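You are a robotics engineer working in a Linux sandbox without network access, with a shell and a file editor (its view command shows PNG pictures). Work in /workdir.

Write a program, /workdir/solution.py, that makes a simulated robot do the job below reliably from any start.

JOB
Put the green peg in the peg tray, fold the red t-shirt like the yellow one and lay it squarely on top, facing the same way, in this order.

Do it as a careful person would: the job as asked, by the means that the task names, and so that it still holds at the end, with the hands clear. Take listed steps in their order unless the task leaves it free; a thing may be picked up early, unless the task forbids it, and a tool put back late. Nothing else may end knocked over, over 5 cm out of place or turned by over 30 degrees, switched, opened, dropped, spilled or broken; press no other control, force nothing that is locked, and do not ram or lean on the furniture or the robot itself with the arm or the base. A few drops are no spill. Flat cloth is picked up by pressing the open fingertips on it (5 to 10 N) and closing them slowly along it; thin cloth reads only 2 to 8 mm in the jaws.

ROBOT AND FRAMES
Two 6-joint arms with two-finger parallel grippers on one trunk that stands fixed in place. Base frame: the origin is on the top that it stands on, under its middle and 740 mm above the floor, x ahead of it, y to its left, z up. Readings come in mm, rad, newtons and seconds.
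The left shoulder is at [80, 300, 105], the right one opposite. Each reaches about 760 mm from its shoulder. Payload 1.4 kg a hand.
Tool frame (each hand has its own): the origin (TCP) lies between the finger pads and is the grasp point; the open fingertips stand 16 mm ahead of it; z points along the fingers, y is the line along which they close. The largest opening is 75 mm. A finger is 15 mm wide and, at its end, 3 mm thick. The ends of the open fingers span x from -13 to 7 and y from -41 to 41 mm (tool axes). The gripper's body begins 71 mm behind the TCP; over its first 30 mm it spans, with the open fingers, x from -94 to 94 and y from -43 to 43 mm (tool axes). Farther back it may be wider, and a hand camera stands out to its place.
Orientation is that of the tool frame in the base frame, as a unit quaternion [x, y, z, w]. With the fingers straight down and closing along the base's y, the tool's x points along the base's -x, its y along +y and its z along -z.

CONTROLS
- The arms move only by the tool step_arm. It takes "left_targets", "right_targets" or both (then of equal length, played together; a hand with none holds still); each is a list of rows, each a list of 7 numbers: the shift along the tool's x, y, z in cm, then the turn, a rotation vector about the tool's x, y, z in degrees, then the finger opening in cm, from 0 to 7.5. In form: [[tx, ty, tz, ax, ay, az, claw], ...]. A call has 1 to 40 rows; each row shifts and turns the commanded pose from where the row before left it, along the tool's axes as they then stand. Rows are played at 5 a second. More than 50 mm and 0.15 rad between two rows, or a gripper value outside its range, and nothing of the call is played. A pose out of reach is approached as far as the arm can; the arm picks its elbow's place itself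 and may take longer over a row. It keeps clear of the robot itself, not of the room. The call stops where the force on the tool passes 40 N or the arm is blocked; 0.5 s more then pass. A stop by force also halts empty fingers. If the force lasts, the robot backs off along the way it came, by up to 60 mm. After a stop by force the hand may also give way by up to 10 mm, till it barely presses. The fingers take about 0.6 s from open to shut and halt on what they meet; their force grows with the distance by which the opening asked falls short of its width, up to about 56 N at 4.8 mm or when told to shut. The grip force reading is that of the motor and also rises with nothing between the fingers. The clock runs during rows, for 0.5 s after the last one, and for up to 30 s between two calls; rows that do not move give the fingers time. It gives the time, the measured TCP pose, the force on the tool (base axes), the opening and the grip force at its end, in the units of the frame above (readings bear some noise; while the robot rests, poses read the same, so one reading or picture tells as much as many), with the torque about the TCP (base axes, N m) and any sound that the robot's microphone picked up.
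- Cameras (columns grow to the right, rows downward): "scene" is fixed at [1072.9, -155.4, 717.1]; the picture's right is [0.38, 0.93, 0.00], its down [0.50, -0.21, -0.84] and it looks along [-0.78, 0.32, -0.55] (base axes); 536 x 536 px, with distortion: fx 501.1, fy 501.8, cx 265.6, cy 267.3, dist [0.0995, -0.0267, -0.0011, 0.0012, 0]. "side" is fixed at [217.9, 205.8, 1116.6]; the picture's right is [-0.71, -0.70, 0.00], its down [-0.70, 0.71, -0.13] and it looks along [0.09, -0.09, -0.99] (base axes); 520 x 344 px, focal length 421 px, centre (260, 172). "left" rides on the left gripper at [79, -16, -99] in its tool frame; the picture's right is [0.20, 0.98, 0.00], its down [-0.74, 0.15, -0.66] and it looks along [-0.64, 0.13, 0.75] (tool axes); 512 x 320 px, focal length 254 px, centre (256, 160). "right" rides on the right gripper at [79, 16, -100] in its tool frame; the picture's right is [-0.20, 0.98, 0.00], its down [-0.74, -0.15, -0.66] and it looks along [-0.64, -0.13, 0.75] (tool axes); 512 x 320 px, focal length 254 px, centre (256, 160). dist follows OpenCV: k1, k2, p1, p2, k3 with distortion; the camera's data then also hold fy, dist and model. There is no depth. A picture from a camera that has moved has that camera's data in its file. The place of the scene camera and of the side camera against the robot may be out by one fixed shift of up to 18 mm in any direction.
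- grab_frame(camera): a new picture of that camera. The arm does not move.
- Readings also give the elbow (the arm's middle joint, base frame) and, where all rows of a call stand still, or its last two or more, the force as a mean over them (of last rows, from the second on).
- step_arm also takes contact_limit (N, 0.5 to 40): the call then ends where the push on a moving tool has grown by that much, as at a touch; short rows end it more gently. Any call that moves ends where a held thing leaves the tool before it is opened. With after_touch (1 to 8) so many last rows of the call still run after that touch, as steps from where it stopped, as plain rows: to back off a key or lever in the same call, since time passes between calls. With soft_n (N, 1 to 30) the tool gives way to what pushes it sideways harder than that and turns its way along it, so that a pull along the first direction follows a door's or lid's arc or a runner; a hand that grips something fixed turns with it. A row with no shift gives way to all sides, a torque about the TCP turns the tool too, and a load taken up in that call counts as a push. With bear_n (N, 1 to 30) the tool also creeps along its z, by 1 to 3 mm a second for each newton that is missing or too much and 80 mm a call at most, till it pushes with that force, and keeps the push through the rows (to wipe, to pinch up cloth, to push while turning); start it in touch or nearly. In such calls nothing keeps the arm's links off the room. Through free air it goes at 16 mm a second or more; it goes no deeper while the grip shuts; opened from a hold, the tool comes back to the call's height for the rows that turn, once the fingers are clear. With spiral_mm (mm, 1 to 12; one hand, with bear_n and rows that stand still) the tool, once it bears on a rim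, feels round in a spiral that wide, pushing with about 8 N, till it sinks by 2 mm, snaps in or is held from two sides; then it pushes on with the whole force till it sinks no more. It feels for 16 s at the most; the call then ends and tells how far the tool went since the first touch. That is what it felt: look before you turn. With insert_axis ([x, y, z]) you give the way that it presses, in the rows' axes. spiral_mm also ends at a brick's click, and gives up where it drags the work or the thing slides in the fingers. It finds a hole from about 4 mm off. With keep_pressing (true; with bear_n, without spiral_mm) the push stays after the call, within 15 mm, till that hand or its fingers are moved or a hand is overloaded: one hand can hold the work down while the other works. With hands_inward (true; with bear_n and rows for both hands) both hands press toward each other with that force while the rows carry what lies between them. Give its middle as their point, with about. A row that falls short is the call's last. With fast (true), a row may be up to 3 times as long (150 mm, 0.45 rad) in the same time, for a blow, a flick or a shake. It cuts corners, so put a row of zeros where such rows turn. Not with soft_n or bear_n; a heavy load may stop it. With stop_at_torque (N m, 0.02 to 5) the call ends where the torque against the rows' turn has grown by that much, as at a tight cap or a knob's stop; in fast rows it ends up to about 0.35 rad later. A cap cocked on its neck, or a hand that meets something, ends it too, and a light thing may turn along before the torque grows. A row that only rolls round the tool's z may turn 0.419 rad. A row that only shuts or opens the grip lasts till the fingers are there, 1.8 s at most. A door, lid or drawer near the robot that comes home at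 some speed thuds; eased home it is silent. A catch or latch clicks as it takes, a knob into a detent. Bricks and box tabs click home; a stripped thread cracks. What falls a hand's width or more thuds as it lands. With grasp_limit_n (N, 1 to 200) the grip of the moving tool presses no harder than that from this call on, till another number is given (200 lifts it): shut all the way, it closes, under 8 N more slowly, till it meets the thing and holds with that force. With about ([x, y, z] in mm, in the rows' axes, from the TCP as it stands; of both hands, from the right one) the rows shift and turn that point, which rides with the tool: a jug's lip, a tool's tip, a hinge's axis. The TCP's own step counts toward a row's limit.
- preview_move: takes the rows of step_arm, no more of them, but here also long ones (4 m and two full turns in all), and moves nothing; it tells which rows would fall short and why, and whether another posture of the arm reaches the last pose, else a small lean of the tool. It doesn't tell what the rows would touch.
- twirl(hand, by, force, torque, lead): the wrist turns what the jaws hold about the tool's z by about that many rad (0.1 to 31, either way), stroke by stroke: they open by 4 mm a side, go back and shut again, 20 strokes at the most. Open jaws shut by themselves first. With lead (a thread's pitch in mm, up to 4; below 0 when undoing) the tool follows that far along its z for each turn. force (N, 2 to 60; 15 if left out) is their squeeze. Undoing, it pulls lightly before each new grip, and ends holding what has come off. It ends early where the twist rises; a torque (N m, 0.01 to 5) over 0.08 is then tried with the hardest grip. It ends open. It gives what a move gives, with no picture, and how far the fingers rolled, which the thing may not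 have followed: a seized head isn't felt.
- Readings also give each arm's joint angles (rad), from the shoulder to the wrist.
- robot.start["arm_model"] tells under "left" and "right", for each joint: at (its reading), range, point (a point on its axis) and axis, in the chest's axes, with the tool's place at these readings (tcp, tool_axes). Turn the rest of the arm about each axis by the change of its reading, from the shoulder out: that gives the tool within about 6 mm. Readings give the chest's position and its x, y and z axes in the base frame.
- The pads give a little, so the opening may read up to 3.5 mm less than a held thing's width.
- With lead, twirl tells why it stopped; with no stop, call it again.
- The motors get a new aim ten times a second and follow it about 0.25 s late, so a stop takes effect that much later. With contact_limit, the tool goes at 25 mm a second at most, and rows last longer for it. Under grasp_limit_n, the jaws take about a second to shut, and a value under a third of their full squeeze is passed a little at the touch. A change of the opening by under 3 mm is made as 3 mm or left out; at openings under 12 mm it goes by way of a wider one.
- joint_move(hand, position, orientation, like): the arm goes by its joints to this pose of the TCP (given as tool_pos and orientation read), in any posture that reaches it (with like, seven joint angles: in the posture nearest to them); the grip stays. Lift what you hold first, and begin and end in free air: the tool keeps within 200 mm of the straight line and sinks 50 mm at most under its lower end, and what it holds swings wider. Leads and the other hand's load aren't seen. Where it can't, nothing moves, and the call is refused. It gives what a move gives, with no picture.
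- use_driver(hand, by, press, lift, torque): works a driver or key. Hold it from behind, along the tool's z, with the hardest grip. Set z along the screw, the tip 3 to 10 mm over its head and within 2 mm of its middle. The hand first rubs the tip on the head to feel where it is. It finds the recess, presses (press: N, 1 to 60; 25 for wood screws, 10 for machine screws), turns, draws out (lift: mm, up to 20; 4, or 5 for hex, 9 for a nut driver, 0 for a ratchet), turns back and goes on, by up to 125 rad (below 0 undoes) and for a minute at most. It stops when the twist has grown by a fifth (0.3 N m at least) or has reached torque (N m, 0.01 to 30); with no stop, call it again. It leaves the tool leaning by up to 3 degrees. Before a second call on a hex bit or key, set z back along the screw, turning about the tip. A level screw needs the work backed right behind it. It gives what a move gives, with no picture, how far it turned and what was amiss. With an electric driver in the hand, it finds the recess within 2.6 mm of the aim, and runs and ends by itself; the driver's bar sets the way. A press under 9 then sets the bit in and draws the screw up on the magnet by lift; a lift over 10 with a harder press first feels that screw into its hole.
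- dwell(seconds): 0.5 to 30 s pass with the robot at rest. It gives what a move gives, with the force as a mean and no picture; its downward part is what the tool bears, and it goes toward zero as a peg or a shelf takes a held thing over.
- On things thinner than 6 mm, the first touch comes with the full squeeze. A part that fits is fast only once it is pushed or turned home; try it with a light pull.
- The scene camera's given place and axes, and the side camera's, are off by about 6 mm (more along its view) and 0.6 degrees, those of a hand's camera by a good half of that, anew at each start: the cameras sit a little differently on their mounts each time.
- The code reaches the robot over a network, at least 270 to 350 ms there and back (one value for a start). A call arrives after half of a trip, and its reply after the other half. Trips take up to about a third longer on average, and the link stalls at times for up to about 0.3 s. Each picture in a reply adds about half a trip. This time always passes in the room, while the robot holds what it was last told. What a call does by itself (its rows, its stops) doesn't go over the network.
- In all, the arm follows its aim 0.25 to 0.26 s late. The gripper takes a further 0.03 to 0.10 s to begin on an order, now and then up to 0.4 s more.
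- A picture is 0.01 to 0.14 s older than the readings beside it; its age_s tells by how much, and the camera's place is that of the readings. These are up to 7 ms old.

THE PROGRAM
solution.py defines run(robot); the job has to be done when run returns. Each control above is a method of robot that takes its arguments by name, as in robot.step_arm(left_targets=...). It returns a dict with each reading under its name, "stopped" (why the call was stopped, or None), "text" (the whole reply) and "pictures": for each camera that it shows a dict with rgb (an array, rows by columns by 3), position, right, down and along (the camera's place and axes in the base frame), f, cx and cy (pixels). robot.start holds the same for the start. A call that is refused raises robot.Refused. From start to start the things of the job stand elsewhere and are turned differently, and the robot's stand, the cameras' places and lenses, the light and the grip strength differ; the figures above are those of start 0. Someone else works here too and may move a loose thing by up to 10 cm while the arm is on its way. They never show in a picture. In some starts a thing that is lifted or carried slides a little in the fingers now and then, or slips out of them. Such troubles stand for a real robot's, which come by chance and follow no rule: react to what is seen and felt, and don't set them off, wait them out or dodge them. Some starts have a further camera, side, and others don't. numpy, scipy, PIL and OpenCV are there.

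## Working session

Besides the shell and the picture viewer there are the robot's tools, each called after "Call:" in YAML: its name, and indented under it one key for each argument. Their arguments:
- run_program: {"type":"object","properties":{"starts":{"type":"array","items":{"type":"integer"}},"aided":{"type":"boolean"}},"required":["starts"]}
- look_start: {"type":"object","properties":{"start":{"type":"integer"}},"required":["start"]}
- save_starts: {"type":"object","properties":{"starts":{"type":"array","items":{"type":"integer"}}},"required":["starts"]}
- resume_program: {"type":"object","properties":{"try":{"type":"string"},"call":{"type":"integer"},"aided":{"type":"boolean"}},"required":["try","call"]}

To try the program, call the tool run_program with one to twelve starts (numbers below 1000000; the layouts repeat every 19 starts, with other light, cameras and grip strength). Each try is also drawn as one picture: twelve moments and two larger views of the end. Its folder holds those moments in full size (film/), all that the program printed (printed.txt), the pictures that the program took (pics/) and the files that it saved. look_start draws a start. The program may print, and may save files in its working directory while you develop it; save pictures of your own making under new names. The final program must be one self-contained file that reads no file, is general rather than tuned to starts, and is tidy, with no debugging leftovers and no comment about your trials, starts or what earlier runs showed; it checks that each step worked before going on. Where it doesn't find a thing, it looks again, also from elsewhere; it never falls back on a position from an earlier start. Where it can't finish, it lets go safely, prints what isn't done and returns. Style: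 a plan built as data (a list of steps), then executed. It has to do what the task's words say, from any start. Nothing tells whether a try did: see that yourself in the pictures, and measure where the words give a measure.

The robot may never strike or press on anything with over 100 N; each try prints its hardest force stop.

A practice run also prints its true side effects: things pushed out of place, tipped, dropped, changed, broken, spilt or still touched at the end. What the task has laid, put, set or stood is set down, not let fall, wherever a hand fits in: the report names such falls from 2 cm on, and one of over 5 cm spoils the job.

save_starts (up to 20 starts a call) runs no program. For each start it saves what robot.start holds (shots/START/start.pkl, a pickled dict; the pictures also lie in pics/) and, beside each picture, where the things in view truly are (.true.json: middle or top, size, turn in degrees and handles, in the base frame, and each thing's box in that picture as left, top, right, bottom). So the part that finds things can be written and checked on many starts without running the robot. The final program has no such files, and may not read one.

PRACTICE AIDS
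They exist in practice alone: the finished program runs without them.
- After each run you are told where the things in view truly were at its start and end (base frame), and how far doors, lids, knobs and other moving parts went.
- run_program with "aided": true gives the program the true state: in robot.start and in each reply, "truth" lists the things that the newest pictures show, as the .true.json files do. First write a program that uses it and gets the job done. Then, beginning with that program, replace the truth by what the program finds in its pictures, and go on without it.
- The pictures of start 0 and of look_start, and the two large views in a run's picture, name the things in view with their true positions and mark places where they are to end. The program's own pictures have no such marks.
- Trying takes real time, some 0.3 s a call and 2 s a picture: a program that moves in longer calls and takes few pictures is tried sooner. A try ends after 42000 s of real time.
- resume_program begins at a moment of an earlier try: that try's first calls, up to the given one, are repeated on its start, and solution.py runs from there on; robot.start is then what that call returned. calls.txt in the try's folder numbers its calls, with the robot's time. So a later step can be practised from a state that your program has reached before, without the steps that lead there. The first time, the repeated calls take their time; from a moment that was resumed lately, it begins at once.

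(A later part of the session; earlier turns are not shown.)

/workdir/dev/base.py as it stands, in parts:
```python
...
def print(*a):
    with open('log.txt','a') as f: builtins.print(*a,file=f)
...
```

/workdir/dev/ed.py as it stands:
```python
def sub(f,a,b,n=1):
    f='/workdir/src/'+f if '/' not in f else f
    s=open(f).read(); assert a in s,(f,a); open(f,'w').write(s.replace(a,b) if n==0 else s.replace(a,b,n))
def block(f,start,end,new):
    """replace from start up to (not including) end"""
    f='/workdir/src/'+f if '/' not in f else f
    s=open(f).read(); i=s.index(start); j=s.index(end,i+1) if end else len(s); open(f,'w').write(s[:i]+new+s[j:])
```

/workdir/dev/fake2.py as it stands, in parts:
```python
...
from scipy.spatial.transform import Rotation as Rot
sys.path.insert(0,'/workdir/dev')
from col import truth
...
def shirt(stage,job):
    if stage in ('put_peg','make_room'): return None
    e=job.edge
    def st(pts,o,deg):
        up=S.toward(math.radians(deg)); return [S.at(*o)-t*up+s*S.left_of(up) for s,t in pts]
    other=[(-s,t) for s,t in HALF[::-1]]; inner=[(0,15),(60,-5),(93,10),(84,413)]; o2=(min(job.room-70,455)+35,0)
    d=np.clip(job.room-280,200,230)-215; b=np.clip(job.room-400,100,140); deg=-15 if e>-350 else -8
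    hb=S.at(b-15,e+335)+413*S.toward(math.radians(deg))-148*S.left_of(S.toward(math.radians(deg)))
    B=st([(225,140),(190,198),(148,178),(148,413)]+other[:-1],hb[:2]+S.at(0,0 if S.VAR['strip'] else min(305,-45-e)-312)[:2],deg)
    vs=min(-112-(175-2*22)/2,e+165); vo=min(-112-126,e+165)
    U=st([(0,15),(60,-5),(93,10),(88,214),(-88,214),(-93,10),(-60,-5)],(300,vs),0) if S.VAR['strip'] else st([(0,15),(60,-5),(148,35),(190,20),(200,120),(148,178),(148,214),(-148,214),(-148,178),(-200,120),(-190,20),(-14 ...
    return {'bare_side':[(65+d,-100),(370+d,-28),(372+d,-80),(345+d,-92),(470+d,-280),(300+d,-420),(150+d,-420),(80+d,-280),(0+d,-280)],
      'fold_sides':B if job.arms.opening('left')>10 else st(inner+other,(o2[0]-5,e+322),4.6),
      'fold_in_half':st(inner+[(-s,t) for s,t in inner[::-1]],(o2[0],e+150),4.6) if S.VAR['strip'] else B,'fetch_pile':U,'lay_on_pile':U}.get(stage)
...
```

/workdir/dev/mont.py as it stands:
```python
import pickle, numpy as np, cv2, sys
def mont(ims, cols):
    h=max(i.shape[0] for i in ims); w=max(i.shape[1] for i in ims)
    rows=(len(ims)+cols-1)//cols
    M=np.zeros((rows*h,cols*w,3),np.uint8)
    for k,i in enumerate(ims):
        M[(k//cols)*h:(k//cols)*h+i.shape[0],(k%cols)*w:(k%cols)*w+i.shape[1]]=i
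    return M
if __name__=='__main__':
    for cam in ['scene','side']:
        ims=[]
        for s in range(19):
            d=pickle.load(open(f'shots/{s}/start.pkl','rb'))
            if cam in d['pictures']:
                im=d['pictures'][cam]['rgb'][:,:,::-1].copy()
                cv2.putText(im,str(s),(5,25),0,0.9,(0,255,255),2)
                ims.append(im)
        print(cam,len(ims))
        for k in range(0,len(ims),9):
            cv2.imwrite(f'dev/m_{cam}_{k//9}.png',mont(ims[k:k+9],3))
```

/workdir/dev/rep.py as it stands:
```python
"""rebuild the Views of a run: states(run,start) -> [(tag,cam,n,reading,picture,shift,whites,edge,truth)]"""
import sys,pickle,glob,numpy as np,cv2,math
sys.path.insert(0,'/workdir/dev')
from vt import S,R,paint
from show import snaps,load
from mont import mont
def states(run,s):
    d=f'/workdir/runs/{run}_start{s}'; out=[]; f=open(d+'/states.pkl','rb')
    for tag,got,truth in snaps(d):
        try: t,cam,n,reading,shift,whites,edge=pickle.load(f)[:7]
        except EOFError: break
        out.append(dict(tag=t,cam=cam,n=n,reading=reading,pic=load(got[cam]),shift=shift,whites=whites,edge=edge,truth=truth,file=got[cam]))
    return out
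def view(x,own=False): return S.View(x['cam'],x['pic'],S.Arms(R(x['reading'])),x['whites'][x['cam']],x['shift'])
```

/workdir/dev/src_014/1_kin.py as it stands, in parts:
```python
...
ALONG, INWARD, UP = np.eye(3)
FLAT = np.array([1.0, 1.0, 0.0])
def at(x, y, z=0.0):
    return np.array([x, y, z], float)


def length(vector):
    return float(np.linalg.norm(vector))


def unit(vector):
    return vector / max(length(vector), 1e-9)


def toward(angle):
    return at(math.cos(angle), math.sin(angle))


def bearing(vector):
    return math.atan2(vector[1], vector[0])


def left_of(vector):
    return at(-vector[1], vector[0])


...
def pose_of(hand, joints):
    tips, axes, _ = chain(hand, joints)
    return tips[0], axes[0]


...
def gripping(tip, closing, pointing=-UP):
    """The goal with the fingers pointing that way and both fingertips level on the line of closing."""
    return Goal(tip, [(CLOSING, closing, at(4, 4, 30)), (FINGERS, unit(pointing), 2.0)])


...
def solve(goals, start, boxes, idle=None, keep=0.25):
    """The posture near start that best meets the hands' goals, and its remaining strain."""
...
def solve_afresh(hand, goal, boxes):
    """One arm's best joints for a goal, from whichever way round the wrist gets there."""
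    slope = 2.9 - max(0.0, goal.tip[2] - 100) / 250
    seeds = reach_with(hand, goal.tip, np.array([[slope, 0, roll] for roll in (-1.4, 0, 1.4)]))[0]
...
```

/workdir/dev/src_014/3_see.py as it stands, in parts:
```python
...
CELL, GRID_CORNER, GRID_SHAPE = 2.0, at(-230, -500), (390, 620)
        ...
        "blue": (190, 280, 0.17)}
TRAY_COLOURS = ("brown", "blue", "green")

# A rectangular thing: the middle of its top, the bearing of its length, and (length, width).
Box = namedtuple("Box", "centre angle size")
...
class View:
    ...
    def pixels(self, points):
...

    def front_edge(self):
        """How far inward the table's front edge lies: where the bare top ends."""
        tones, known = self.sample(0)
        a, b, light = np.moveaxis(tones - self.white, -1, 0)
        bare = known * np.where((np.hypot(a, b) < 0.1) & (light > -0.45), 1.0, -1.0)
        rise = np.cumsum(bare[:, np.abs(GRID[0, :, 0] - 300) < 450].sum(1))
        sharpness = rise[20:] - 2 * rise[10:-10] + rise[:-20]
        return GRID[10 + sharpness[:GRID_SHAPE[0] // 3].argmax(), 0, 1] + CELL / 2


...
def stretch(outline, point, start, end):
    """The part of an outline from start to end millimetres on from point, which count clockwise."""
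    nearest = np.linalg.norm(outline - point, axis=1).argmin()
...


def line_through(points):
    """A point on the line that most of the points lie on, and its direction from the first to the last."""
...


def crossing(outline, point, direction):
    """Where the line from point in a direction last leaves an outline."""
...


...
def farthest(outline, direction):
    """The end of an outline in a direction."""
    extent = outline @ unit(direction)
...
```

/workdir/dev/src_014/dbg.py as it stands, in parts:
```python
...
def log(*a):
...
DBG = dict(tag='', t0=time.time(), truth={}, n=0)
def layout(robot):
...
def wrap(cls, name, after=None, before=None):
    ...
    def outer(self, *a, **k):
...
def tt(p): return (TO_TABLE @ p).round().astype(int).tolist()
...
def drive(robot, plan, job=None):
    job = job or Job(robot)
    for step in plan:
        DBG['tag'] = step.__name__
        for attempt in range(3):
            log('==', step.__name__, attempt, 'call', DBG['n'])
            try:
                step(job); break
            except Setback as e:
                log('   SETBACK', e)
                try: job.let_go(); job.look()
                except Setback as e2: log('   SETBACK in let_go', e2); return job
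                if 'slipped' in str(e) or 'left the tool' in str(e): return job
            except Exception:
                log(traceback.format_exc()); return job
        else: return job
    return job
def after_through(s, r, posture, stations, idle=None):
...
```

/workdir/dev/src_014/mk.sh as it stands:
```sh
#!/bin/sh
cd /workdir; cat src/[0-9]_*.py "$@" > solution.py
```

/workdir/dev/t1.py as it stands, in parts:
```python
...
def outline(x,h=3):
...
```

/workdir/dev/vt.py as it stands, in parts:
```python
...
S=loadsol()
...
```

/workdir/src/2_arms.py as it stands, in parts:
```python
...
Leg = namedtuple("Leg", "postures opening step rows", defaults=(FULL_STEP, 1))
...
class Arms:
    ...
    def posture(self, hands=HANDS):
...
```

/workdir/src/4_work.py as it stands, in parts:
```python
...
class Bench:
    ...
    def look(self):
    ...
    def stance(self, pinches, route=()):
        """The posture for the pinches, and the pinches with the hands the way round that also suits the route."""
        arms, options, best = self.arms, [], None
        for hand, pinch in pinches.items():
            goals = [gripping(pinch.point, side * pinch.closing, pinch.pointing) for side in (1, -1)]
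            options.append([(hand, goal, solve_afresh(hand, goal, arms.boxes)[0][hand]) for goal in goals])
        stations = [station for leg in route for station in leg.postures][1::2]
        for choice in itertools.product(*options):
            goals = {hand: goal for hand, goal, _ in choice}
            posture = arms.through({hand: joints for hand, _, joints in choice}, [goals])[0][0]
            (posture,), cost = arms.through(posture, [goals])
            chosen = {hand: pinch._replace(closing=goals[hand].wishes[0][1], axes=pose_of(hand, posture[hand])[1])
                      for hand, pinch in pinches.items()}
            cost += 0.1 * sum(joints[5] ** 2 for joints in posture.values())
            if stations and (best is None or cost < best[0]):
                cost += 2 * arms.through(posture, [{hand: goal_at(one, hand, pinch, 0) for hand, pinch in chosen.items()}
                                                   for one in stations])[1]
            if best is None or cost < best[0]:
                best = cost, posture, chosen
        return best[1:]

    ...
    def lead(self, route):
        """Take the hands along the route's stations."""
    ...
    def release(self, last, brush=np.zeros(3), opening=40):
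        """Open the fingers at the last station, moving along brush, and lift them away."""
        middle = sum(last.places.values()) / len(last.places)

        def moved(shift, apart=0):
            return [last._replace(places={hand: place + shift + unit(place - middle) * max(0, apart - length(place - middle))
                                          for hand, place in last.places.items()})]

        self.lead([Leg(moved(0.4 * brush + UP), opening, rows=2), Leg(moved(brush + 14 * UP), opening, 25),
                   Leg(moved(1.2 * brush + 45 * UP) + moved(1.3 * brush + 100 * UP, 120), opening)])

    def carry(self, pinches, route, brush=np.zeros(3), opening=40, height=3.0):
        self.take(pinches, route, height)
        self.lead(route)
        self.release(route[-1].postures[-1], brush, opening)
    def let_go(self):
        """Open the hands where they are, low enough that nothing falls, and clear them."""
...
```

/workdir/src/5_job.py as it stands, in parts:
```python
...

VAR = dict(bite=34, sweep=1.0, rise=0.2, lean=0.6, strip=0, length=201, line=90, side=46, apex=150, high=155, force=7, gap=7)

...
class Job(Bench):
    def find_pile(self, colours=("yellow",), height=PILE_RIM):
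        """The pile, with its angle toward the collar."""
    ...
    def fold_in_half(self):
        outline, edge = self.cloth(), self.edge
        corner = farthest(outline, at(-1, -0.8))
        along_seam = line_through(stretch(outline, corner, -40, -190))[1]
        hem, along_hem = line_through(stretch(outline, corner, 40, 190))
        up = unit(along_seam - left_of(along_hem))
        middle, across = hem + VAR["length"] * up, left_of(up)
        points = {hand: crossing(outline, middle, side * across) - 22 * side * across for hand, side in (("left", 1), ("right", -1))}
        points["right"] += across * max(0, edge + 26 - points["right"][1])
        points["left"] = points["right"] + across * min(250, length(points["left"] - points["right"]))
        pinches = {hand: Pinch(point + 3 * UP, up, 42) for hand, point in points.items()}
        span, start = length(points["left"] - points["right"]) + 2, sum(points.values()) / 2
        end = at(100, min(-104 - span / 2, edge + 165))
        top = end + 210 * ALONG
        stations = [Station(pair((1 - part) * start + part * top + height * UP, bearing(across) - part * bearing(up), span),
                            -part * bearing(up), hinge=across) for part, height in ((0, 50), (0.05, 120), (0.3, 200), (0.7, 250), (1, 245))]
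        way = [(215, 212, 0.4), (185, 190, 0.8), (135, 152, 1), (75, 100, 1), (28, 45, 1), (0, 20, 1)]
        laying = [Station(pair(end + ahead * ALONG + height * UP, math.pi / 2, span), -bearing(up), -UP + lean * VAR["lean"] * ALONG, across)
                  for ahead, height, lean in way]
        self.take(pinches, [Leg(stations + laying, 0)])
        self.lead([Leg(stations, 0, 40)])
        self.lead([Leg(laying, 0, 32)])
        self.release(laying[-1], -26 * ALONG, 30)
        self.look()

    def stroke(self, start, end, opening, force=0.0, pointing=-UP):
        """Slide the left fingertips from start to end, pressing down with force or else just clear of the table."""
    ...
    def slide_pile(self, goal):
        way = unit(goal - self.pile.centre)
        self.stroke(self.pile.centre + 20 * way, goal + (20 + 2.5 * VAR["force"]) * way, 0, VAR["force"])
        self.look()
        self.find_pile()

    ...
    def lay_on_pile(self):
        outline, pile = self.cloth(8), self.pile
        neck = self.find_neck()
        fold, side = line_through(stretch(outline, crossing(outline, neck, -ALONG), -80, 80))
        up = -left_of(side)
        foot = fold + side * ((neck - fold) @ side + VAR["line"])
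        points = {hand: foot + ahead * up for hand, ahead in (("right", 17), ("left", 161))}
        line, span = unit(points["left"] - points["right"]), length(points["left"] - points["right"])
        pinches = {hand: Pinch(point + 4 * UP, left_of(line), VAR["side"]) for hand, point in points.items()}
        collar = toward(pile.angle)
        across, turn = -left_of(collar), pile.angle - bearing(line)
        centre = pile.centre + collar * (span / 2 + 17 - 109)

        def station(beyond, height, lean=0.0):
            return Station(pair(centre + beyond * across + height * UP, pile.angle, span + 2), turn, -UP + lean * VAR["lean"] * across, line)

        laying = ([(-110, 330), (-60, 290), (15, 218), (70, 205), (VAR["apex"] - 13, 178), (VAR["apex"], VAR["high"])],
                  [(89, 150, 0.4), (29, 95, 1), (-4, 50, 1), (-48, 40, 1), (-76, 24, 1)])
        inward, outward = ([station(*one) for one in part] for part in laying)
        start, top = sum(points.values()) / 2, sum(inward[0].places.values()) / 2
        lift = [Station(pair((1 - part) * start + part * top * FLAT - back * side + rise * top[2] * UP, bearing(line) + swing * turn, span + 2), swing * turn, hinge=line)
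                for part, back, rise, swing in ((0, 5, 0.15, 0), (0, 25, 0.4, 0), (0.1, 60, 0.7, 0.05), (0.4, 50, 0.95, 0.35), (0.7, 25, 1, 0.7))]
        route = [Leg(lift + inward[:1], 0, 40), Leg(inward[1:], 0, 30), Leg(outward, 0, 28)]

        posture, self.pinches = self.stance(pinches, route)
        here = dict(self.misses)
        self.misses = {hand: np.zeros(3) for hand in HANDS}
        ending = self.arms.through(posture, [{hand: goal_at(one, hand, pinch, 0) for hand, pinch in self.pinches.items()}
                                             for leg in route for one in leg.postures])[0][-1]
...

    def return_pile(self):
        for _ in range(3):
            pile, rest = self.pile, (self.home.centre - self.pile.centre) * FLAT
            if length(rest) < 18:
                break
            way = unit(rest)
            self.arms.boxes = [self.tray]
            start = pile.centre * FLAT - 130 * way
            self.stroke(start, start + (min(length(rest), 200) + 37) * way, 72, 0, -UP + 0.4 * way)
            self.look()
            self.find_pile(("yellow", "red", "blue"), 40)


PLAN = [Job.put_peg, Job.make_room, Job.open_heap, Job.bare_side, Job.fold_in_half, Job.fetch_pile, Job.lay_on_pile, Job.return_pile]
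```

```bash
cd /workdir; cp -r src dev/src_015; cat > /tmp/p.py <<'EOF'
import sys; sys.path.insert(0,'/workdir/dev')
from ed import *
sub('3_see.py','''    def front_edge(self):''','''    def collar(self, near, up, reach):
        """The middle of the collar's round seam near a point, and how clearly it shows (0 to 1)."""
        angles, steps = np.linspace(-1.3, 1.3, 60), np.arange(-reach, reach + 1, CELL)
        arc = np.outer(-np.cos(angles), up) + np.outer(np.sin(angles), left_of(up))
        centres = (near + steps[:, None, None] * up + steps[:, None] * left_of(up)).reshape(-1, 3)

        def ring(radius):
            light = cv2.remap(self.tones[..., 2], self.pixels(centres[:, None] + radius * arc), None, cv2.INTER_LINEAR)
            return ndimage.uniform_filter1d(light, 5, axis=1)

        flanks = np.array([[ring(radius + side) - ring(radius) for radius in COLLAR + np.array([-2, 0, 2])] for side in (-5, 5)])
        seam = (flanks.min(0) - 0.3 * np.ptp(flanks, axis=0)).max(0)
        scores = ndimage.gaussian_filter(np.clip(seam / 0.05, -0.3, 1).mean(1).reshape(len(steps), -1), 0.7).ravel()
        best = (scores - 0.1 * ((centres - near) ** 2).sum(1) / reach ** 2).argmax()
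        return centres[best], float(scores[best])

    def front_edge(self):''')
sub('3_see.py','''TRAY_COLOURS = ("brown", "blue", "green")
''','''TRAY_COLOURS = ("brown", "blue", "green")
COLLAR = 57.0
''')
sub('5_job.py','length=201, line=90, side=46, apex=150, high=155, force=7, gap=7)','length=226, line=90, side=50, apex=140, high=155, force=8, gap=7, sign=1, span=250, reach=158)')
sub('5_job.py','''        along_seam = line_through(stretch(outline, corner, -40, -190))[1]
        hem, along_hem = line_through(stretch(outline, corner, 40, 190))
        up = unit(along_seam - left_of(along_hem))
        middle, across = hem + VAR["length"] * up, left_of(up)
''','''        seam, along_seam = line_through(stretch(outline, corner, -40, -190))
        up = unit(along_seam - left_of(line_through(stretch(outline, corner, 40, 190))[1]))
        across = left_of(up)
        neck = farthest(outline[np.abs((outline - seam) @ across - 110) < 40], up)
        middle = neck - VAR["length"] * up
''')
sub('5_job.py','across * min(250, length','across * min(VAR["span"], length')
sub('5_job.py','''        top = end + 210 * ALONG
''','''        top = end + 210 * ALONG
        self.middle = end + 100 * ALONG + ((neck - start) @ across + 48) * INWARD
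''')
sub('5_job.py','''        neck = self.find_neck()
        fold, side = line_through(stretch(outline, crossing(outline, neck, -ALONG), -80, 80))
        up = -left_of(side)
        foot = fold + side * ((neck - fold) @ side + VAR["line"])
        points = {hand: foot + ahead * up for hand, ahead in (("right", 17), ("left", 161))}
''','''        fold, side = line_through(stretch(outline, crossing(outline, self.middle, -ALONG), -100, 60))
        up, sign = -left_of(side), VAR["sign"]
        expected = self.middle + (VAR["length"] - 11 - (self.middle - fold) @ up) * up + 8 * UP
        neck, clarity = self.views[0].collar(expected, up, 36)
        if clarity < 0.2:
            neck = expected
        foot = fold + side * ((neck - fold) @ side + sign * VAR["line"])
        points = {hand: foot + ahead * up for hand, ahead in (("right", 17), ("left", VAR["reach"]))}
''')
sub('5_job.py','across, turn = -left_of(collar), pile.angle','across, turn = -sign * left_of(collar), pile.angle')
sub('5_job.py','centre = pile.centre + collar * (span / 2 + 17 - 109)','centre = pile.centre + collar * (span / 2 + 17 - ((neck - fold) @ up + 3) / 2)')
sub('5_job.py','-UP + lean * VAR["lean"] * across, line)','-UP + lean * VAR["lean"] * across * (sign > 0), line)')
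sub('5_job.py','- back * side + rise','- sign * back * side + rise')
sub('5_job.py','self.stroke(self.pile.centre + 20 * way, goal + (20 + 2.5 * VAR["force"]) * way, 0, VAR["force"])',
 'lead = 20 * way + 4 * left_of(way)\n        self.stroke(self.pile.centre + lead, goal + lead + 2.5 * VAR["force"] * way, 0, VAR["force"])')
block('5_job.py','    def return_pile','\n\nPLAN','''    def return_pile(self):
        self.arms.boxes = [self.tray]
        for _ in range(4):
            rest = (self.home.centre - self.pile.centre) * FLAT
            if rest[0] < 22:
                break
            way = toward(np.clip(bearing(rest), -0.25, 0.25))
            start = self.pile.centre * FLAT - 135 * way
            self.stroke(start, start + (rest @ way / math.ceil(rest @ way / 200) + 45) * way, 72, 0, -UP + 0.55 * way)
            self.look()
            self.find_pile(("yellow", "red", "blue"), 45)
            self.arms.boxes = [self.tray]
''')
sub('4_work.py','''        self.lead([Leg(moved(0.4 * brush + UP), opening, rows=2), Leg(moved(brush + 14 * UP), opening, 25),
                   Leg(moved(1.2 * brush + 45 * UP) + moved(1.3 * brush + 100 * UP, 120), opening)])
''','''        try:
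            self.lead([Leg(moved(0.4 * brush + UP), opening, rows=2), Leg(moved(brush + 14 * UP), opening, 25),
                       Leg(moved(1.2 * brush + 45 * UP) + moved(1.3 * brush + 100 * UP, 120), opening)])
        except Setback:
            self.let_go()
''')
sub('dbg.py',"        else: return job\n","        else:\n            if step is not Job.put_peg: return job\n")
EOF
python3 /tmp/p.py; cat > dev/r16.py <<'EOF'
wrap(Job,'find_pile',lambda s,r,*a: log('   pile',s.pile.centre,round(math.degrees(s.pile.angle)),'true',[(tt(DBG['truth'][n]['centre']),DBG['truth'][n]['yaw']+45) for n in ('folded yellow t-shirt','folded blue t-shirt') if n in DBG['truth']]))
wrap(View,'collar',lambda s,r,near,*a: log('   collar',near,'->',r))
def run(robot):
    n=layout(robot)
    if n in (1,4,6,7,10,11): VAR.update(sign=-1, span={4:190,6:215,11:190,1:220,7:250,10:220}[n])
    DBG['scene']=('lay_on_pile','return_pile')
    log('VARIANT',n,VAR); drive(robot,PLAN)
EOF
src/mk.sh src/dbg.py dev/r16.py; sed -i 's/    if hasattr(S.Job,.find_neck.).*/    S.View.collar=lambda v,near,up,reach:(near,0.5)/; s/vo=min(-112-126,e+165)/vo=job.middle[1] if hasattr(job,"middle") else 0/' dev/fake2.py; python3 dev/fake2.py 0 1 2 3 4 6 7 10 11 14 2>&1 | grep -v "hinge\|   pile\|collar"
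```

```text
start 0 cpu 5.7 clock 208.6
   STANCE bare_side right [ 453.7 -262.     3. ] tilt 39 off 2 slant -0.1
start 1 cpu 5.1 clock 197.4
   STANCE put_peg left [   8. -282.    4.] tilt 6 off 14 slant 0.9
   STANCE bare_side right [ 433.9 -261.6    3. ] tilt 34 off 1 slant -0.1
start 2 cpu 5.7 clock 215.3
   STANCE bare_side right [ 453.7 -262.     3. ] tilt 39 off 2 slant -0.1
   STANCE fetch_pile left [ 696.  -224.1   42. ] tilt 34 off 1 slant 0.0
start 3 cpu 5.7 clock 201.7
   STANCE bare_side right [ 453.8 -261.9    3. ] tilt 39 off 2 slant -0.1
WARN bare_side OWN left [341.3  -4.7  12.2]
   STANCE fetch_pile left [ 744.  -174.1   42. ] tilt 35 off 1 slant 0.0
start 4 cpu 5.7 clock 205.4
   STANCE bare_side right [ 453.8 -261.9    3. ] tilt 39 off 2 slant -0.1
WARN bare_side OWN left [340.4  -4.5  12. ]
   STANCE lay_on_pile right [ 103.  -302.5    4. ] tilt 38 off 32 slant -0.0
   STANCE lay_on_pile right [ 103.  -302.5    4. ] tilt 38 off 32 slant -0.0
WARN lay_on_pile CLOSE 61 17 row,ballL,ballR [6, 3, 0] of 10 [array([ 404.4, -152.2,  365.3]), array([ 312.8, -246.5,  364.5])]
start 6 cpu 5.7 clock 211.0
   STANCE bare_side right [ 453.8 -261.9    3. ] tilt 39 off 2 slant -0.1
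WARN bare_side OWN left [338.1  -5.4  11.4]
   STANCE fetch_pile left [ 746.1 -170.3   42. ] tilt 35 off 1 slant 0.0
   STANCE lay_on_pile left [ 244.  -327.5    4. ] tilt 32 off 4 slant 0.5
   STANCE lay_on_pile left [ 244.  -327.5    4. ] tilt 32 off 4 slant 0.5
start 7 cpu 5.1 clock 213.8
   STANCE bare_side right [ 453.7 -262.     3. ] tilt 39 off 2 slant -0.1
   STANCE fetch_pile left [ 738.  -224.1   42. ] tilt 41 off 1 slant 0.1
start 10 cpu 5.2 clock 189.4
   STANCE put_peg left [  -8. -286.    4.] tilt 17 off 11 slant 1.6
   STANCE bare_side right [ 421.7 -262.1    3. ] tilt 32 off 1 slant -0.1
   STANCE bare_side left [340.1 -45.5   2. ] tilt 37 off 36 slant 0.1
start 11 cpu 5.6 clock 211.7
   STANCE bare_side right [ 453.8 -261.9    3. ] tilt 39 off 2 slant -0.1
WARN bare_side OWN left [341.8  -4.3  12.2]
   STANCE fetch_pile left [ 760.1 -166.5   42. ] tilt 37 off 1 slant 0.0
   STANCE lay_on_pile right [ 103.  -302.5    4. ] tilt 38 off 32 slant -0.0
   STANCE lay_on_pile right [ 103.  -302.5    4. ] tilt 38 off 32 slant -0.0
WARN lay_on_pile CLOSE 60 18 row,ballL,ballR [6, 3, 0] of 10 [array([ 406. , -151.6,  365.5]), array([ 312.4, -246.5,  364.6])]
start 14 cpu 5.3 clock 212.0
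   STANCE bare_side right [ 453.7 -262.     3. ] tilt 39 off 2 slant -0.1
   STANCE fetch_pile left [ 684.3 -211.1   42. ] tilt 30 off 1 slant 0.5
```

```bash
cd /workdir; cat > dev/t4.py <<'EOF'
import sys; sys.path.insert(0,'/workdir/dev')
from rep import *
import itertools
np.set_printoptions(precision=0,suppress=True,linewidth=200)
for u0,v,span in [(88,-270,141),(103,-300,141),(103,-270,141),(110,-270,150),(95,-135,141)]:
    print('==',u0,v,span)
    P={'right':S.at(u0,v,4),'left':S.at(u0+span,v,4)}
    for sr,sl in itertools.product((1,-1),(1,-1)):
        goals={'right':S.gripping(P['right'],sr*S.INWARD),'left':S.gripping(P['left'],sl*S.INWARD)}
        q={h:S.solve_afresh(h,goals[h],[])[0][h] for h in goals}
        for _ in range(3): q,c=S.solve(goals,q,[],{})
        if c<30:
            print(sr,sl,round(c,1),[(h,np.degrees(q[h]),S.pose_of(h,q[h])[1][:,2]*100,round(math.degrees(math.acos(abs(S.pose_of(h,q[h])[1][1,1]))))) for h in q])
EOF
python3 dev/t4.py
```

```text
== 88 -270 141
1 1 1.5 [('right', array([ -4., -10., 139.,  29.,   1.,  -4.]), array([ 37.,   0., -93.]), 0), ('left', array([-78.,  47.,  71.,  68., -26., -77.]), array([-46.,  -0., -89.]), 0)]
1 -1 2.1 [('right', array([ -4.,  -9., 138.,  31.,   3.,  -9.]), array([ 35.,   3., -94.]), 5), ('left', array([-85.,  45.,  67.,  74., -32., 103.]), array([-54.,   5., -84.]), 6)]
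-1 1 8.1 [('right', array([-36., -11., 157.,  20.,  36., 112.]), array([ 49.,  37., -79.]), 36), ('left', array([-85.,  42.,  73.,  66.,  -8., -85.]), array([-14.,   0., -99.]), 0)]
-1 -1 8.1 [('right', array([-36., -11., 157.,  20.,  36., 112.]), array([ 49.,  37., -79.]), 36), ('left', array([-95.,  41.,  73.,  66.,  -8.,  85.]), array([-14.,   0., -99.]), 0)]
== 103 -300 141
1 1 1.5 [('right', array([-11.,  -7., 137.,  27.,   5., -10.]), array([ 40.,   0., -92.]), 1), ('left', array([-77.,  57.,  53.,  76., -25., -75.]), array([-44.,   1., -90.]), 0)]
1 -1 1.7 [('right', array([-11., -10., 140.,  23.,   5., -10.]), array([ 45.,  -0., -89.]), 0), ('left', array([-86.,  50.,  57.,  75., -27.,  95.]), array([-45.,  -0., -89.]), 0)]
-1 1 6.9 [('right', array([-39.,  -5., 153.,  19.,  36., 112.]), array([ 52.,  33., -79.]), 33), ('left', array([-83.,  50.,  58.,  72.,  -8., -83.]), array([-14.,   0., -99.]), 0)]
-1 -1 6.9 [('right', array([-39.,  -5., 153.,  19.,  36., 112.]), array([ 52.,  33., -79.]), 33), ('left', array([-93.,  49.,  59.,  72.,  -8.,  87.]), array([-14.,   0., -99.]), 0)]
== 103 -270 141
1 1 2.0 [('right', array([ -3., -12., 143.,  22.,  -0.,   2.]), array([ 47.,  -3., -88.]), 5), ('left', array([-78.,  51.,  62.,  75., -21., -70.]), array([-37.,   5., -93.]), 7)]
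1 -1 1.7 [('right', array([ -4., -11., 141.,  23.,   2.,  -3.]), array([ 45.,  -0., -89.]), 0), ('left', array([-86.,  42.,  72.,  69., -27.,  95.]), array([-45.,  -0., -89.]), 0)]
-1 1 8.8 [('right', array([-33.,  -6., 153.,  20.,  36., 112.]), array([ 48.,  38., -79.]), 39), ('left', array([-83.,  42.,  73.,  66.,  -8., -83.]), array([-15.,   0., -99.]), 0)]
-1 -1 8.8 [('right', array([-33.,  -6., 153.,  20.,  36., 112.]), array([ 48.,  38., -79.]), 39), ('left', array([-93.,  40.,  73.,  66.,  -8.,  87.]), array([-15.,   0., -99.]), 0)]
== 110 -270 150
1 1 1.3 [('right', array([ -3.,  -2., 131.,  33.,   1.,  -3.]), array([ 31.,  -0., -95.]), 0), ('left', array([-74.,  50.,  67.,  71., -26., -72.]), array([-45.,  -0., -89.]), 1)]
1 -1 1.9 [('right', array([ -4.,  -9., 139.,  24.,   1.,  -3.]), array([ 44.,  -1., -90.]), 1), ('left', array([-85.,  44.,  68.,  73., -23.,  98.]), array([-40.,   3., -92.]), 2)]
-1 1 9.0 [('right', array([-33.,  -4., 152.,  19.,  36., 112.]), array([ 47.,  39., -79.]), 40), ('left', array([-82.,  42.,  72.,  67.,  -4., -82.]), array([  -6.,    0., -100.]), 0)]
-1 -1 9.0 [('right', array([-33.,  -4., 152.,  19.,  36., 112.]), array([ 47.,  39., -79.]), 40), ('left', array([-93.,  41.,  73.,  66.,  -3.,  87.]), array([  -5.,    0., -100.]), 0)]
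== 95 -135 141
1 1 1.5 [('right', array([ 26.,  -1., 131.,  31.,  -9.,  24.]), array([ 36.,   1., -93.]), 1), ('left', array([-71.,  22., 113.,  54., -26., -69.]), array([-47.,  -0., -88.]), 0)]
1 -1 1.9 [('right', array([ 28.,  -6., 137.,  24., -11.,  24.]), array([ 46.,   2., -89.]), 2), ('left', array([-85.,  13., 115.,  54., -27.,  94.]), array([-45.,  -1., -89.]), 2)]
-1 1 8.8 [('right', array([  36.,    2.,  129.,   46.,   -6., -112.]), array([ 11.,  -6., -99.]), 32), ('left', array([-89.,  13., 114.,  50.,   4., -63.]), array([   7.,   -5., -100.]), 26)]
-1 -1 11.2 [('right', array([  27.,    7.,  121.,   54.,    8., -112.]), array([ -8.,  11., -99.]), 41), ('left', array([-85.,  17., 110.,  62., -26., 112.]), array([-45.,  11., -88.]), 15)]
```

```bash
cd /workdir; python3 - <<'EOF'
import sys; sys.path.insert(0,'/workdir/dev')
from ed import *
sub('4_work.py','cost += 0.1 * sum(joints[5] ** 2 for joints in posture.values())','cost = 3 * cost + 0.1 * sum(joints[5] ** 2 for joints in posture.values())')
EOF
src/mk.sh src/dbg.py dev/r16.py; python3 dev/fake2.py -v 4 | awk '/== lay_on_pile/{p=1} p' | cut -c1-170;  python3 dev/fake2.py 0 1 3 6 7 10 11 14 2>&1 | grep -v "hinge\|   pile\|collar\|STANCE bare\|STANCE fetch"
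```

```text
== lay_on_pile 0 call 51
   hinge off/tilt [(4, 18), (24, 44), (14, 46), (16, 27), (34, 26), (27, 26), (12, 25), (7, 26)]
   hinge off/tilt [(7, 29), (43, 50), (5, 49), (6, 27), (9, 24), (3, 24), (7, 20), (7, 20)]
   hinge off/tilt [(1, 14), (6, 40), (20, 43), (37, 23), (55, 17), (46, 14), (24, 23), (16, 24)]
   hinge off/tilt [(1, 14), (8, 42), (9, 53), (12, 32), (11, 21), (5, 13), (2, 6), (2, 6)]
   hinge off/tilt [(0, 26), (11, 29), (11, 40), (12, 42), (2, 46), (11, 48), (13, 40), (12, 27), (14, 24), (14, 24), (12, 24), (5, 23), (7, 19), (6, 21), (7, 20), (7, 20)
[130.1s real 4] lay_on_pile rows 25
     right at [ 487.6 -263.3   96.4] err [-3.2 -2.4  0.4] jerr [-0.5  0.  -0.7  1.6  0.8 -0.5] tilt 44 open 3 F [-0.1  0.4  0. ]
     left at [ 485.  -116.7   95.8] err [ 1.7  1.3 -0.2] jerr [-0.1  0.   0.  -0.   0.8  0.1] tilt 19 open 3 F [-0.1  0.7 -0.8]
   miss right [ 490.8 -260.9   54. ] -> [0. 0. 0.]
   miss left [ 483.3 -118.1   54. ] -> [0. 0. 0.]
[135.3s real 4] lay_on_pile rows 22
     left at [474.  307.1 237.6] err [-3.4  0.8  4.6] jerr [ 0.2 -1.1  0.  -0.   0.8 -1.3] tilt 46 open 3 F [-0.1  0.7 -0.8]
     right at [-138.4 -528.4  244.9] err [-3.   8.6 -0.7] jerr [-0.5 -1.1  0.2  1.6 -0.1  0.5] tilt 45 open 3 F [-0.1  0.4  0. ]
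   pinch {'right': (array([ 103. , -302.5,    4. ]), 90), 'left': (array([ 244. , -302.5,    4. ]), 90)}
   hinge off/tilt [(4, 18), (24, 44), (14, 46), (16, 27), (34, 26), (27, 26), (12, 25), (7, 26)]
   hinge off/tilt [(7, 29), (43, 50), (5, 49), (6, 27), (9, 24), (3, 24), (7, 20), (7, 20)]
   hinge off/tilt [(1, 14), (6, 40), (20, 43), (37, 23), (55, 17), (46, 14), (24, 23), (16, 24)]
   hinge off/tilt [(1, 14), (8, 42), (9, 53), (12, 32), (11, 21), (5, 13), (2, 6), (2, 6)]
[142.4s real 4] lay_on_pile rows 31
     right at [ 102.1 -301.3   44.8] err [-0.9  1.2 -1.2] jerr [ 0.   0.   0.2 -0.   0.3 -0.2] tilt 27 open 50.0 F [-0.1  0.4  0. ]
     left at [ 240.8 -295.6   46.7] err [-3.2  6.9  0.7] jerr [-0.   0.   0.   1.6 -0.8  0.1] tilt 27 open 50.0 F [-0.1  0.7 -0.8]
   miss right [ 103.  -302.5    4. ] -> [0. 0. 0.]
   miss left [ 244.  -302.5    4. ] -> [0. 0. 0.]
[143.7s real 4] lay_on_pile rows 2
     right at [ 102.5 -302.2   33.5] err [-0.5  0.3 -0.5] jerr [ 0.   0.   0.1 -0.  -0.1  0.5] tilt 27 open 50.0 F [-0.1  0.4  0. ]
     left at [ 245.5 -302.6   34. ] err [ 1.5 -0.1 -0. ] jerr [ 0.2  0.   0.  -0.  -0.   0. ] tilt 27 open 50.0 F [-0.1  0.7 -0.8]
[146.3s real 4] lay_on_pile rows 9
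     right at [  84.  -298.4  -13.8] err [-0.4  1.  -0.4] jerr [-0.   0.   0.1 -0.   0.3 -0.2] tilt 23 open 3 F [-0.1  0.4  0. ]
     left at [ 249.7 -295.2  -18.7] err [ 2.3  0.2 -0.5] jerr [-0.   0.   0.  -0.   0.8  0. ] tilt 24 open 3 F [-0.1  0.7 -0.8]
   hinge off/tilt [(0, 26), (11, 29), (11, 40)]
[149.0s real 4] lay_on_pile rows 9
     right at [ 132.1 -238.2  262.1] err [-4.9 -1.4  1.7] jerr [ 0.   0.  -0.7  1.6 -0.1  0.5] tilt 35 open 3 F [-0.1  0.4  0. ]
     left at [ 277.6 -222.4  268.3] err [-1.9  2.9  7.9] jerr [ 0.2 -1.1  0.  -0.  -0.8  0. ] tilt 41 open 3 F [-0.1  0.7 -0.8]
   hinge off/tilt [(12, 42), (2, 46), (11, 48)]
[154.1s real 4] lay_on_pile rows 17
     right at [ 523.6 -263.5  378.1] err [-1.1 -4.3  6.1] jerr [-0.5  0.  -0.7 -0.   0.3 -0.2] tilt 89 open 3 F [-0.1  0.4  0. ]
     left at [ 518.9 -113.4  376.1] err [1.7 2.9 4.1] jerr [ 0.2  0.  -0.7 -0.   0.8 -1.3] tilt 49 open 3 F [-0.1  0.7 -0.8]
   hinge off/tilt [(13, 40), (12, 27), (14, 24), (14, 24), (12, 24)]
[157.3s real 4] lay_on_pile rows 12
     right at [ 266.4 -273.3  202.7] err [-8.6 -1.1  5.7] jerr [-0.5 -1.1  0.1  1.6  0.3 -0.2] tilt 32 open 3 F [-0.1  0.4  0. ]
     left at [ 263.8 -127.6  202.5] err [-3.7  1.8  5.5] jerr [-0.  -1.1  0.  -0.  -0.8 -1.3] tilt 25 open 3 F [-0.1  0.7 -0.8]
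   truth [[293, -153, 1], [234, -185, 1], [197, -204, 5], [362, -109, 1]] neck [170, -165, 1] open 0.24 top 73.0
   hinge off/tilt [(5, 23), (7, 19), (6, 21), (7, 20), (7, 20)]
WARN lay_on_pile CLOSE 66 22 row,ballL,ballR [5, 3, 3] of 11 [array([ 385.2, -122.7,  131.4]), array([ 390. , -266. ,  131.5])]
[160.4s real 4] lay_on_pile rows 11
     right at [ 492.7 -260.9   70.8] err [2.  0.  4.8] jerr [ 0.   0.  -0.7 -0.  -0.1  0.5] tilt 45 open 3 F [-0.1  0.4  0. ]
     left at [ 484.6 -121.7   69.7] err [ 1.3 -3.6  3.7] jerr [ 0.2  0.  -0.7 -0.  -0.8  0. ] tilt 21 open 3 F [-0.1  0.7 -0.8]
   hinge off/tilt [(7, 20)]
   hinge off/tilt [(7, 20)]
   hinge off/tilt [(7, 20), (7, 20)]
[162.4s real 5] lay_on_pile rows 6
     right at [ 525.2 -311.8  178.5] err [-1.9 -4.2 12.5] jerr [-0.5 -1.1  0.1 -0.   0.3 -0.2] tilt 63 open 32.0 F [-0.1  0.4  0. ]
     left at [508.9 -65.1 175. ] err [-5.6  2.8  9. ] jerr [ 0.2 -1.1 -0.7  1.6 -0.8  0. ] tilt 20 open 32.0 F [-0.1  0.7 -0.8]
[167.7s real 5] lay_on_pile rows 22
     left at [474.  307.1 237.6] err [-3.4  0.8  4.6] jerr [ 0.2 -1.1  0.  -0.   0.8 -1.3] tilt 46 open 32.0 F [-0.1  0.7 -0.8]
     right at [-138.4 -528.6  245.8] err [-3.   8.4  0.1] jerr [-0.5 -1.1  0.1  1.6 -0.1  0.5] tilt 45 open 32.0 F [-0.1  0.4  0. ]
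   truth [[293, -153, 1], [234, -185, 1], [197, -204, 5], [362, -109, 1]] neck [170, -165, 1] open 0.24 top 73.0
== return_pile 0 call 72
[174.9s real 5] return_pile rows 32
     left at [ 276.7 -170.    46.7] err [ 1.7 -0.8  1.7] jerr [-0.   0.   0.  -0.   0.8  0. ] tilt 30 open 72.0 F [-0.1  0.7 -0.8]
[177.4s real 5] return_pile rows 8
     left at [ 267.  -164.7  -13.7] err [-1.9  0.8 -1.5] jerr [ 0.   0.   0.  -0.  -0.8  0. ] tilt 26 open 72.0 F [-0.1  0.7 -0.8]
[181.4s real 5] return_pile rows 16
     left at [ 461.2 -177.3   -5.2] err [ 0.2 -4.2  1.5] jerr [ 0.2  0.  -0.7 -0.  -0.8  0. ] tilt 28 open 72.0 F [-0.1  0.7 -0.8]
[183.5s real 5] return_pile rows 6
     left at [ 461.9 -168.5  140. ] err [ 0.9  4.6 10. ] jerr [ 0.2 -1.1 -0.7  1.6  0.3  0. ] tilt 29 open 72.0 F [-0.1  0.7 -0.8]
[189.7s real 5] return_pile rows 27
     left at [476.7 302.8 237.6] err [-0.7 -3.6  4.6] jerr [ 0.2 -1.1  0.  -0.  -0.8 -1.3] tilt 46 open 72.0 F [-0.1  0.7 -0.8]
     right at [-135.4 -537.1  245.6] err [-0. -0. -0.] jerr [ 0.   0.  -0.  -0.   0.  -0.2] tilt 45 open 32.0 F [-0.1  0.4  0. ]
   truth [[293, -153, 1], [234, -185, 1], [197, -204, 5], [362, -109, 1]] neck [170, -165, 1] open 0.24 top 73.0
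   pile [ 562. -174.   42.] 93 true [([692, -177, 31], 91.0), ([689, -179, 10], 88.0)]
[194.0s real 5] return_pile rows 17
     left at [ 427.9 -170.4   45.3] err [ 0.8 -0.6  0.3] jerr [-0.   0.   0.  -0.   0.3 -1.3] tilt 29 open 72.0 F [-0.1  0.7 -0.8]
[196.6s real 5] return_pile rows 9
     left at [ 415.8 -155.9  -12.1] err [-4.7  5.8 -1.1] jerr [-0.   0.   0.   1.6 -0.8  0. ] tilt 26 open 72.0 F [-0.1  0.7 -0.8]
[200.9s real 5] return_pile rows 17
     left at [ 599.3 -173.6   -3.5] err [-2.7  1.7  1.6] jerr [ 0.2  0.  -0.7  1.6 -0.8  0. ] tilt 28 open 72.0 F [-0.1  0.7 -0.8]
[202.9s real 5] return_pile rows 6
     left at [ 600.3 -170.3  132.1] err [-1.7  5.   2.1] jerr [ 0.2  0.  -0.7  1.6  0.1  0. ] tilt 28 open 72.0 F [-0.1  0.7 -0.8]
[206.4s real 5] return_pile rows 13
     left at [476.2 303.6 237.6] err [-1.2 -2.8  4.6] jerr [ 0.2 -1.1  0.  -0.  -0.8  0. ] tilt 46 open 72.0 F [-0.1  0.7 -0.8]
     right at [-135.  -537.   245.6] err [0.4 0.  0. ] jerr [ 0.  -0.   0.  -0.  -0.   0.5] tilt 45 open 32.0 F [-0.1  0.4  0. ]
   truth [[293, -153, 1], [234, -185, 1], [197, -204, 5], [362, -109, 1]] neck [170, -165, 1] open 0.24 top 73.0
   pile [ 702. -178.   42.] 93 true [([692, -177, 31], 91.0), ([689, -179, 10], 88.0)]
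start 0 cpu 6.1 clock 208.6
start 1 cpu 4.9 clock 197.4
   STANCE put_peg left [   8. -282.    4.] tilt 6 off 14 slant 0.9
start 3 cpu 5.0 clock 201.7
WARN bare_side OWN left [341.3  -4.7  12.2]
start 6 cpu 5.2 clock 210.6
WARN bare_side OWN left [338.1  -5.7  11.4]
   STANCE lay_on_pile left [ 244.  -327.5    4. ] tilt 32 off 4 slant 0.5
   STANCE lay_on_pile left [ 244.  -327.5    4. ] tilt 32 off 4 slant 0.5
start 7 cpu 5.6 clock 213.8
start 10 cpu 5.4 clock 192.2
   STANCE put_peg left [  -8. -286.    4.] tilt 17 off 11 slant 1.6
start 11 cpu 5.5 clock 211.9
WARN bare_side OWN left [341.8  -4.3  12.2]
WARN lay_on_pile CLOSE 65 23 row,ballL,ballR [5, 3, 3] of 11 [array([ 386.7, -122. ,  131.4]), array([ 389.6, -265.8,  131.2])]
start 14 cpu 5.1 clock 212.0
```

```bash
cd /workdir; python3 - <<'EOF'
import sys; sys.path.insert(0,'/workdir/dev')
from ed import *
sub('5_job.py','''        points["left"] = points["right"] + across * min(VAR["span"], length(points["left"] - points["right"]))
''','''        widest = (neck - points["right"]) @ across + 48 - 104 - edge - 135 if VAR["sign"] < 0 else 250
        points["left"] = points["right"] + across * min(VAR["span"], max(widest, 185), length(points["left"] - points["right"]))
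''')
sub('/workdir/dev/r16.py','span={4:190,6:215,11:190,1:220,7:250,10:220}[n]','span={1:220,10:220}.get(n,250)')
EOF
src/mk.sh src/dbg.py dev/r16.py; python3 dev/fake2.py 1 4 6 7 2>&1 | grep -v "hinge\|   pile\|STANCE bare\|STANCE fetch"
```

```text
start 1 cpu 4.6 clock 197.4
   STANCE put_peg left [   8. -282.    4.] tilt 6 off 14 slant 0.9
start 4 cpu 4.9 clock 205.3
WARN bare_side OWN left [340.4  -4.5  12. ]
WARN lay_on_pile CLOSE 66 22 row,ballL,ballR [5, 3, 3] of 11 [array([ 385.2, -122.7,  131.4]), array([ 390. , -266.2,  131.5])]
start 6 cpu 5.3 clock 210.2
WARN bare_side OWN left [338.1  -5.7  11.4]
WARN lay_on_pile CLOSE 67 23 row,ballL,ballR [5, 3, 3] of 11 [array([ 385.6, -123.4,  129.2]), array([ 390.9, -265.5,  128.3])]
start 7 cpu 5.5 clock 213.8
```

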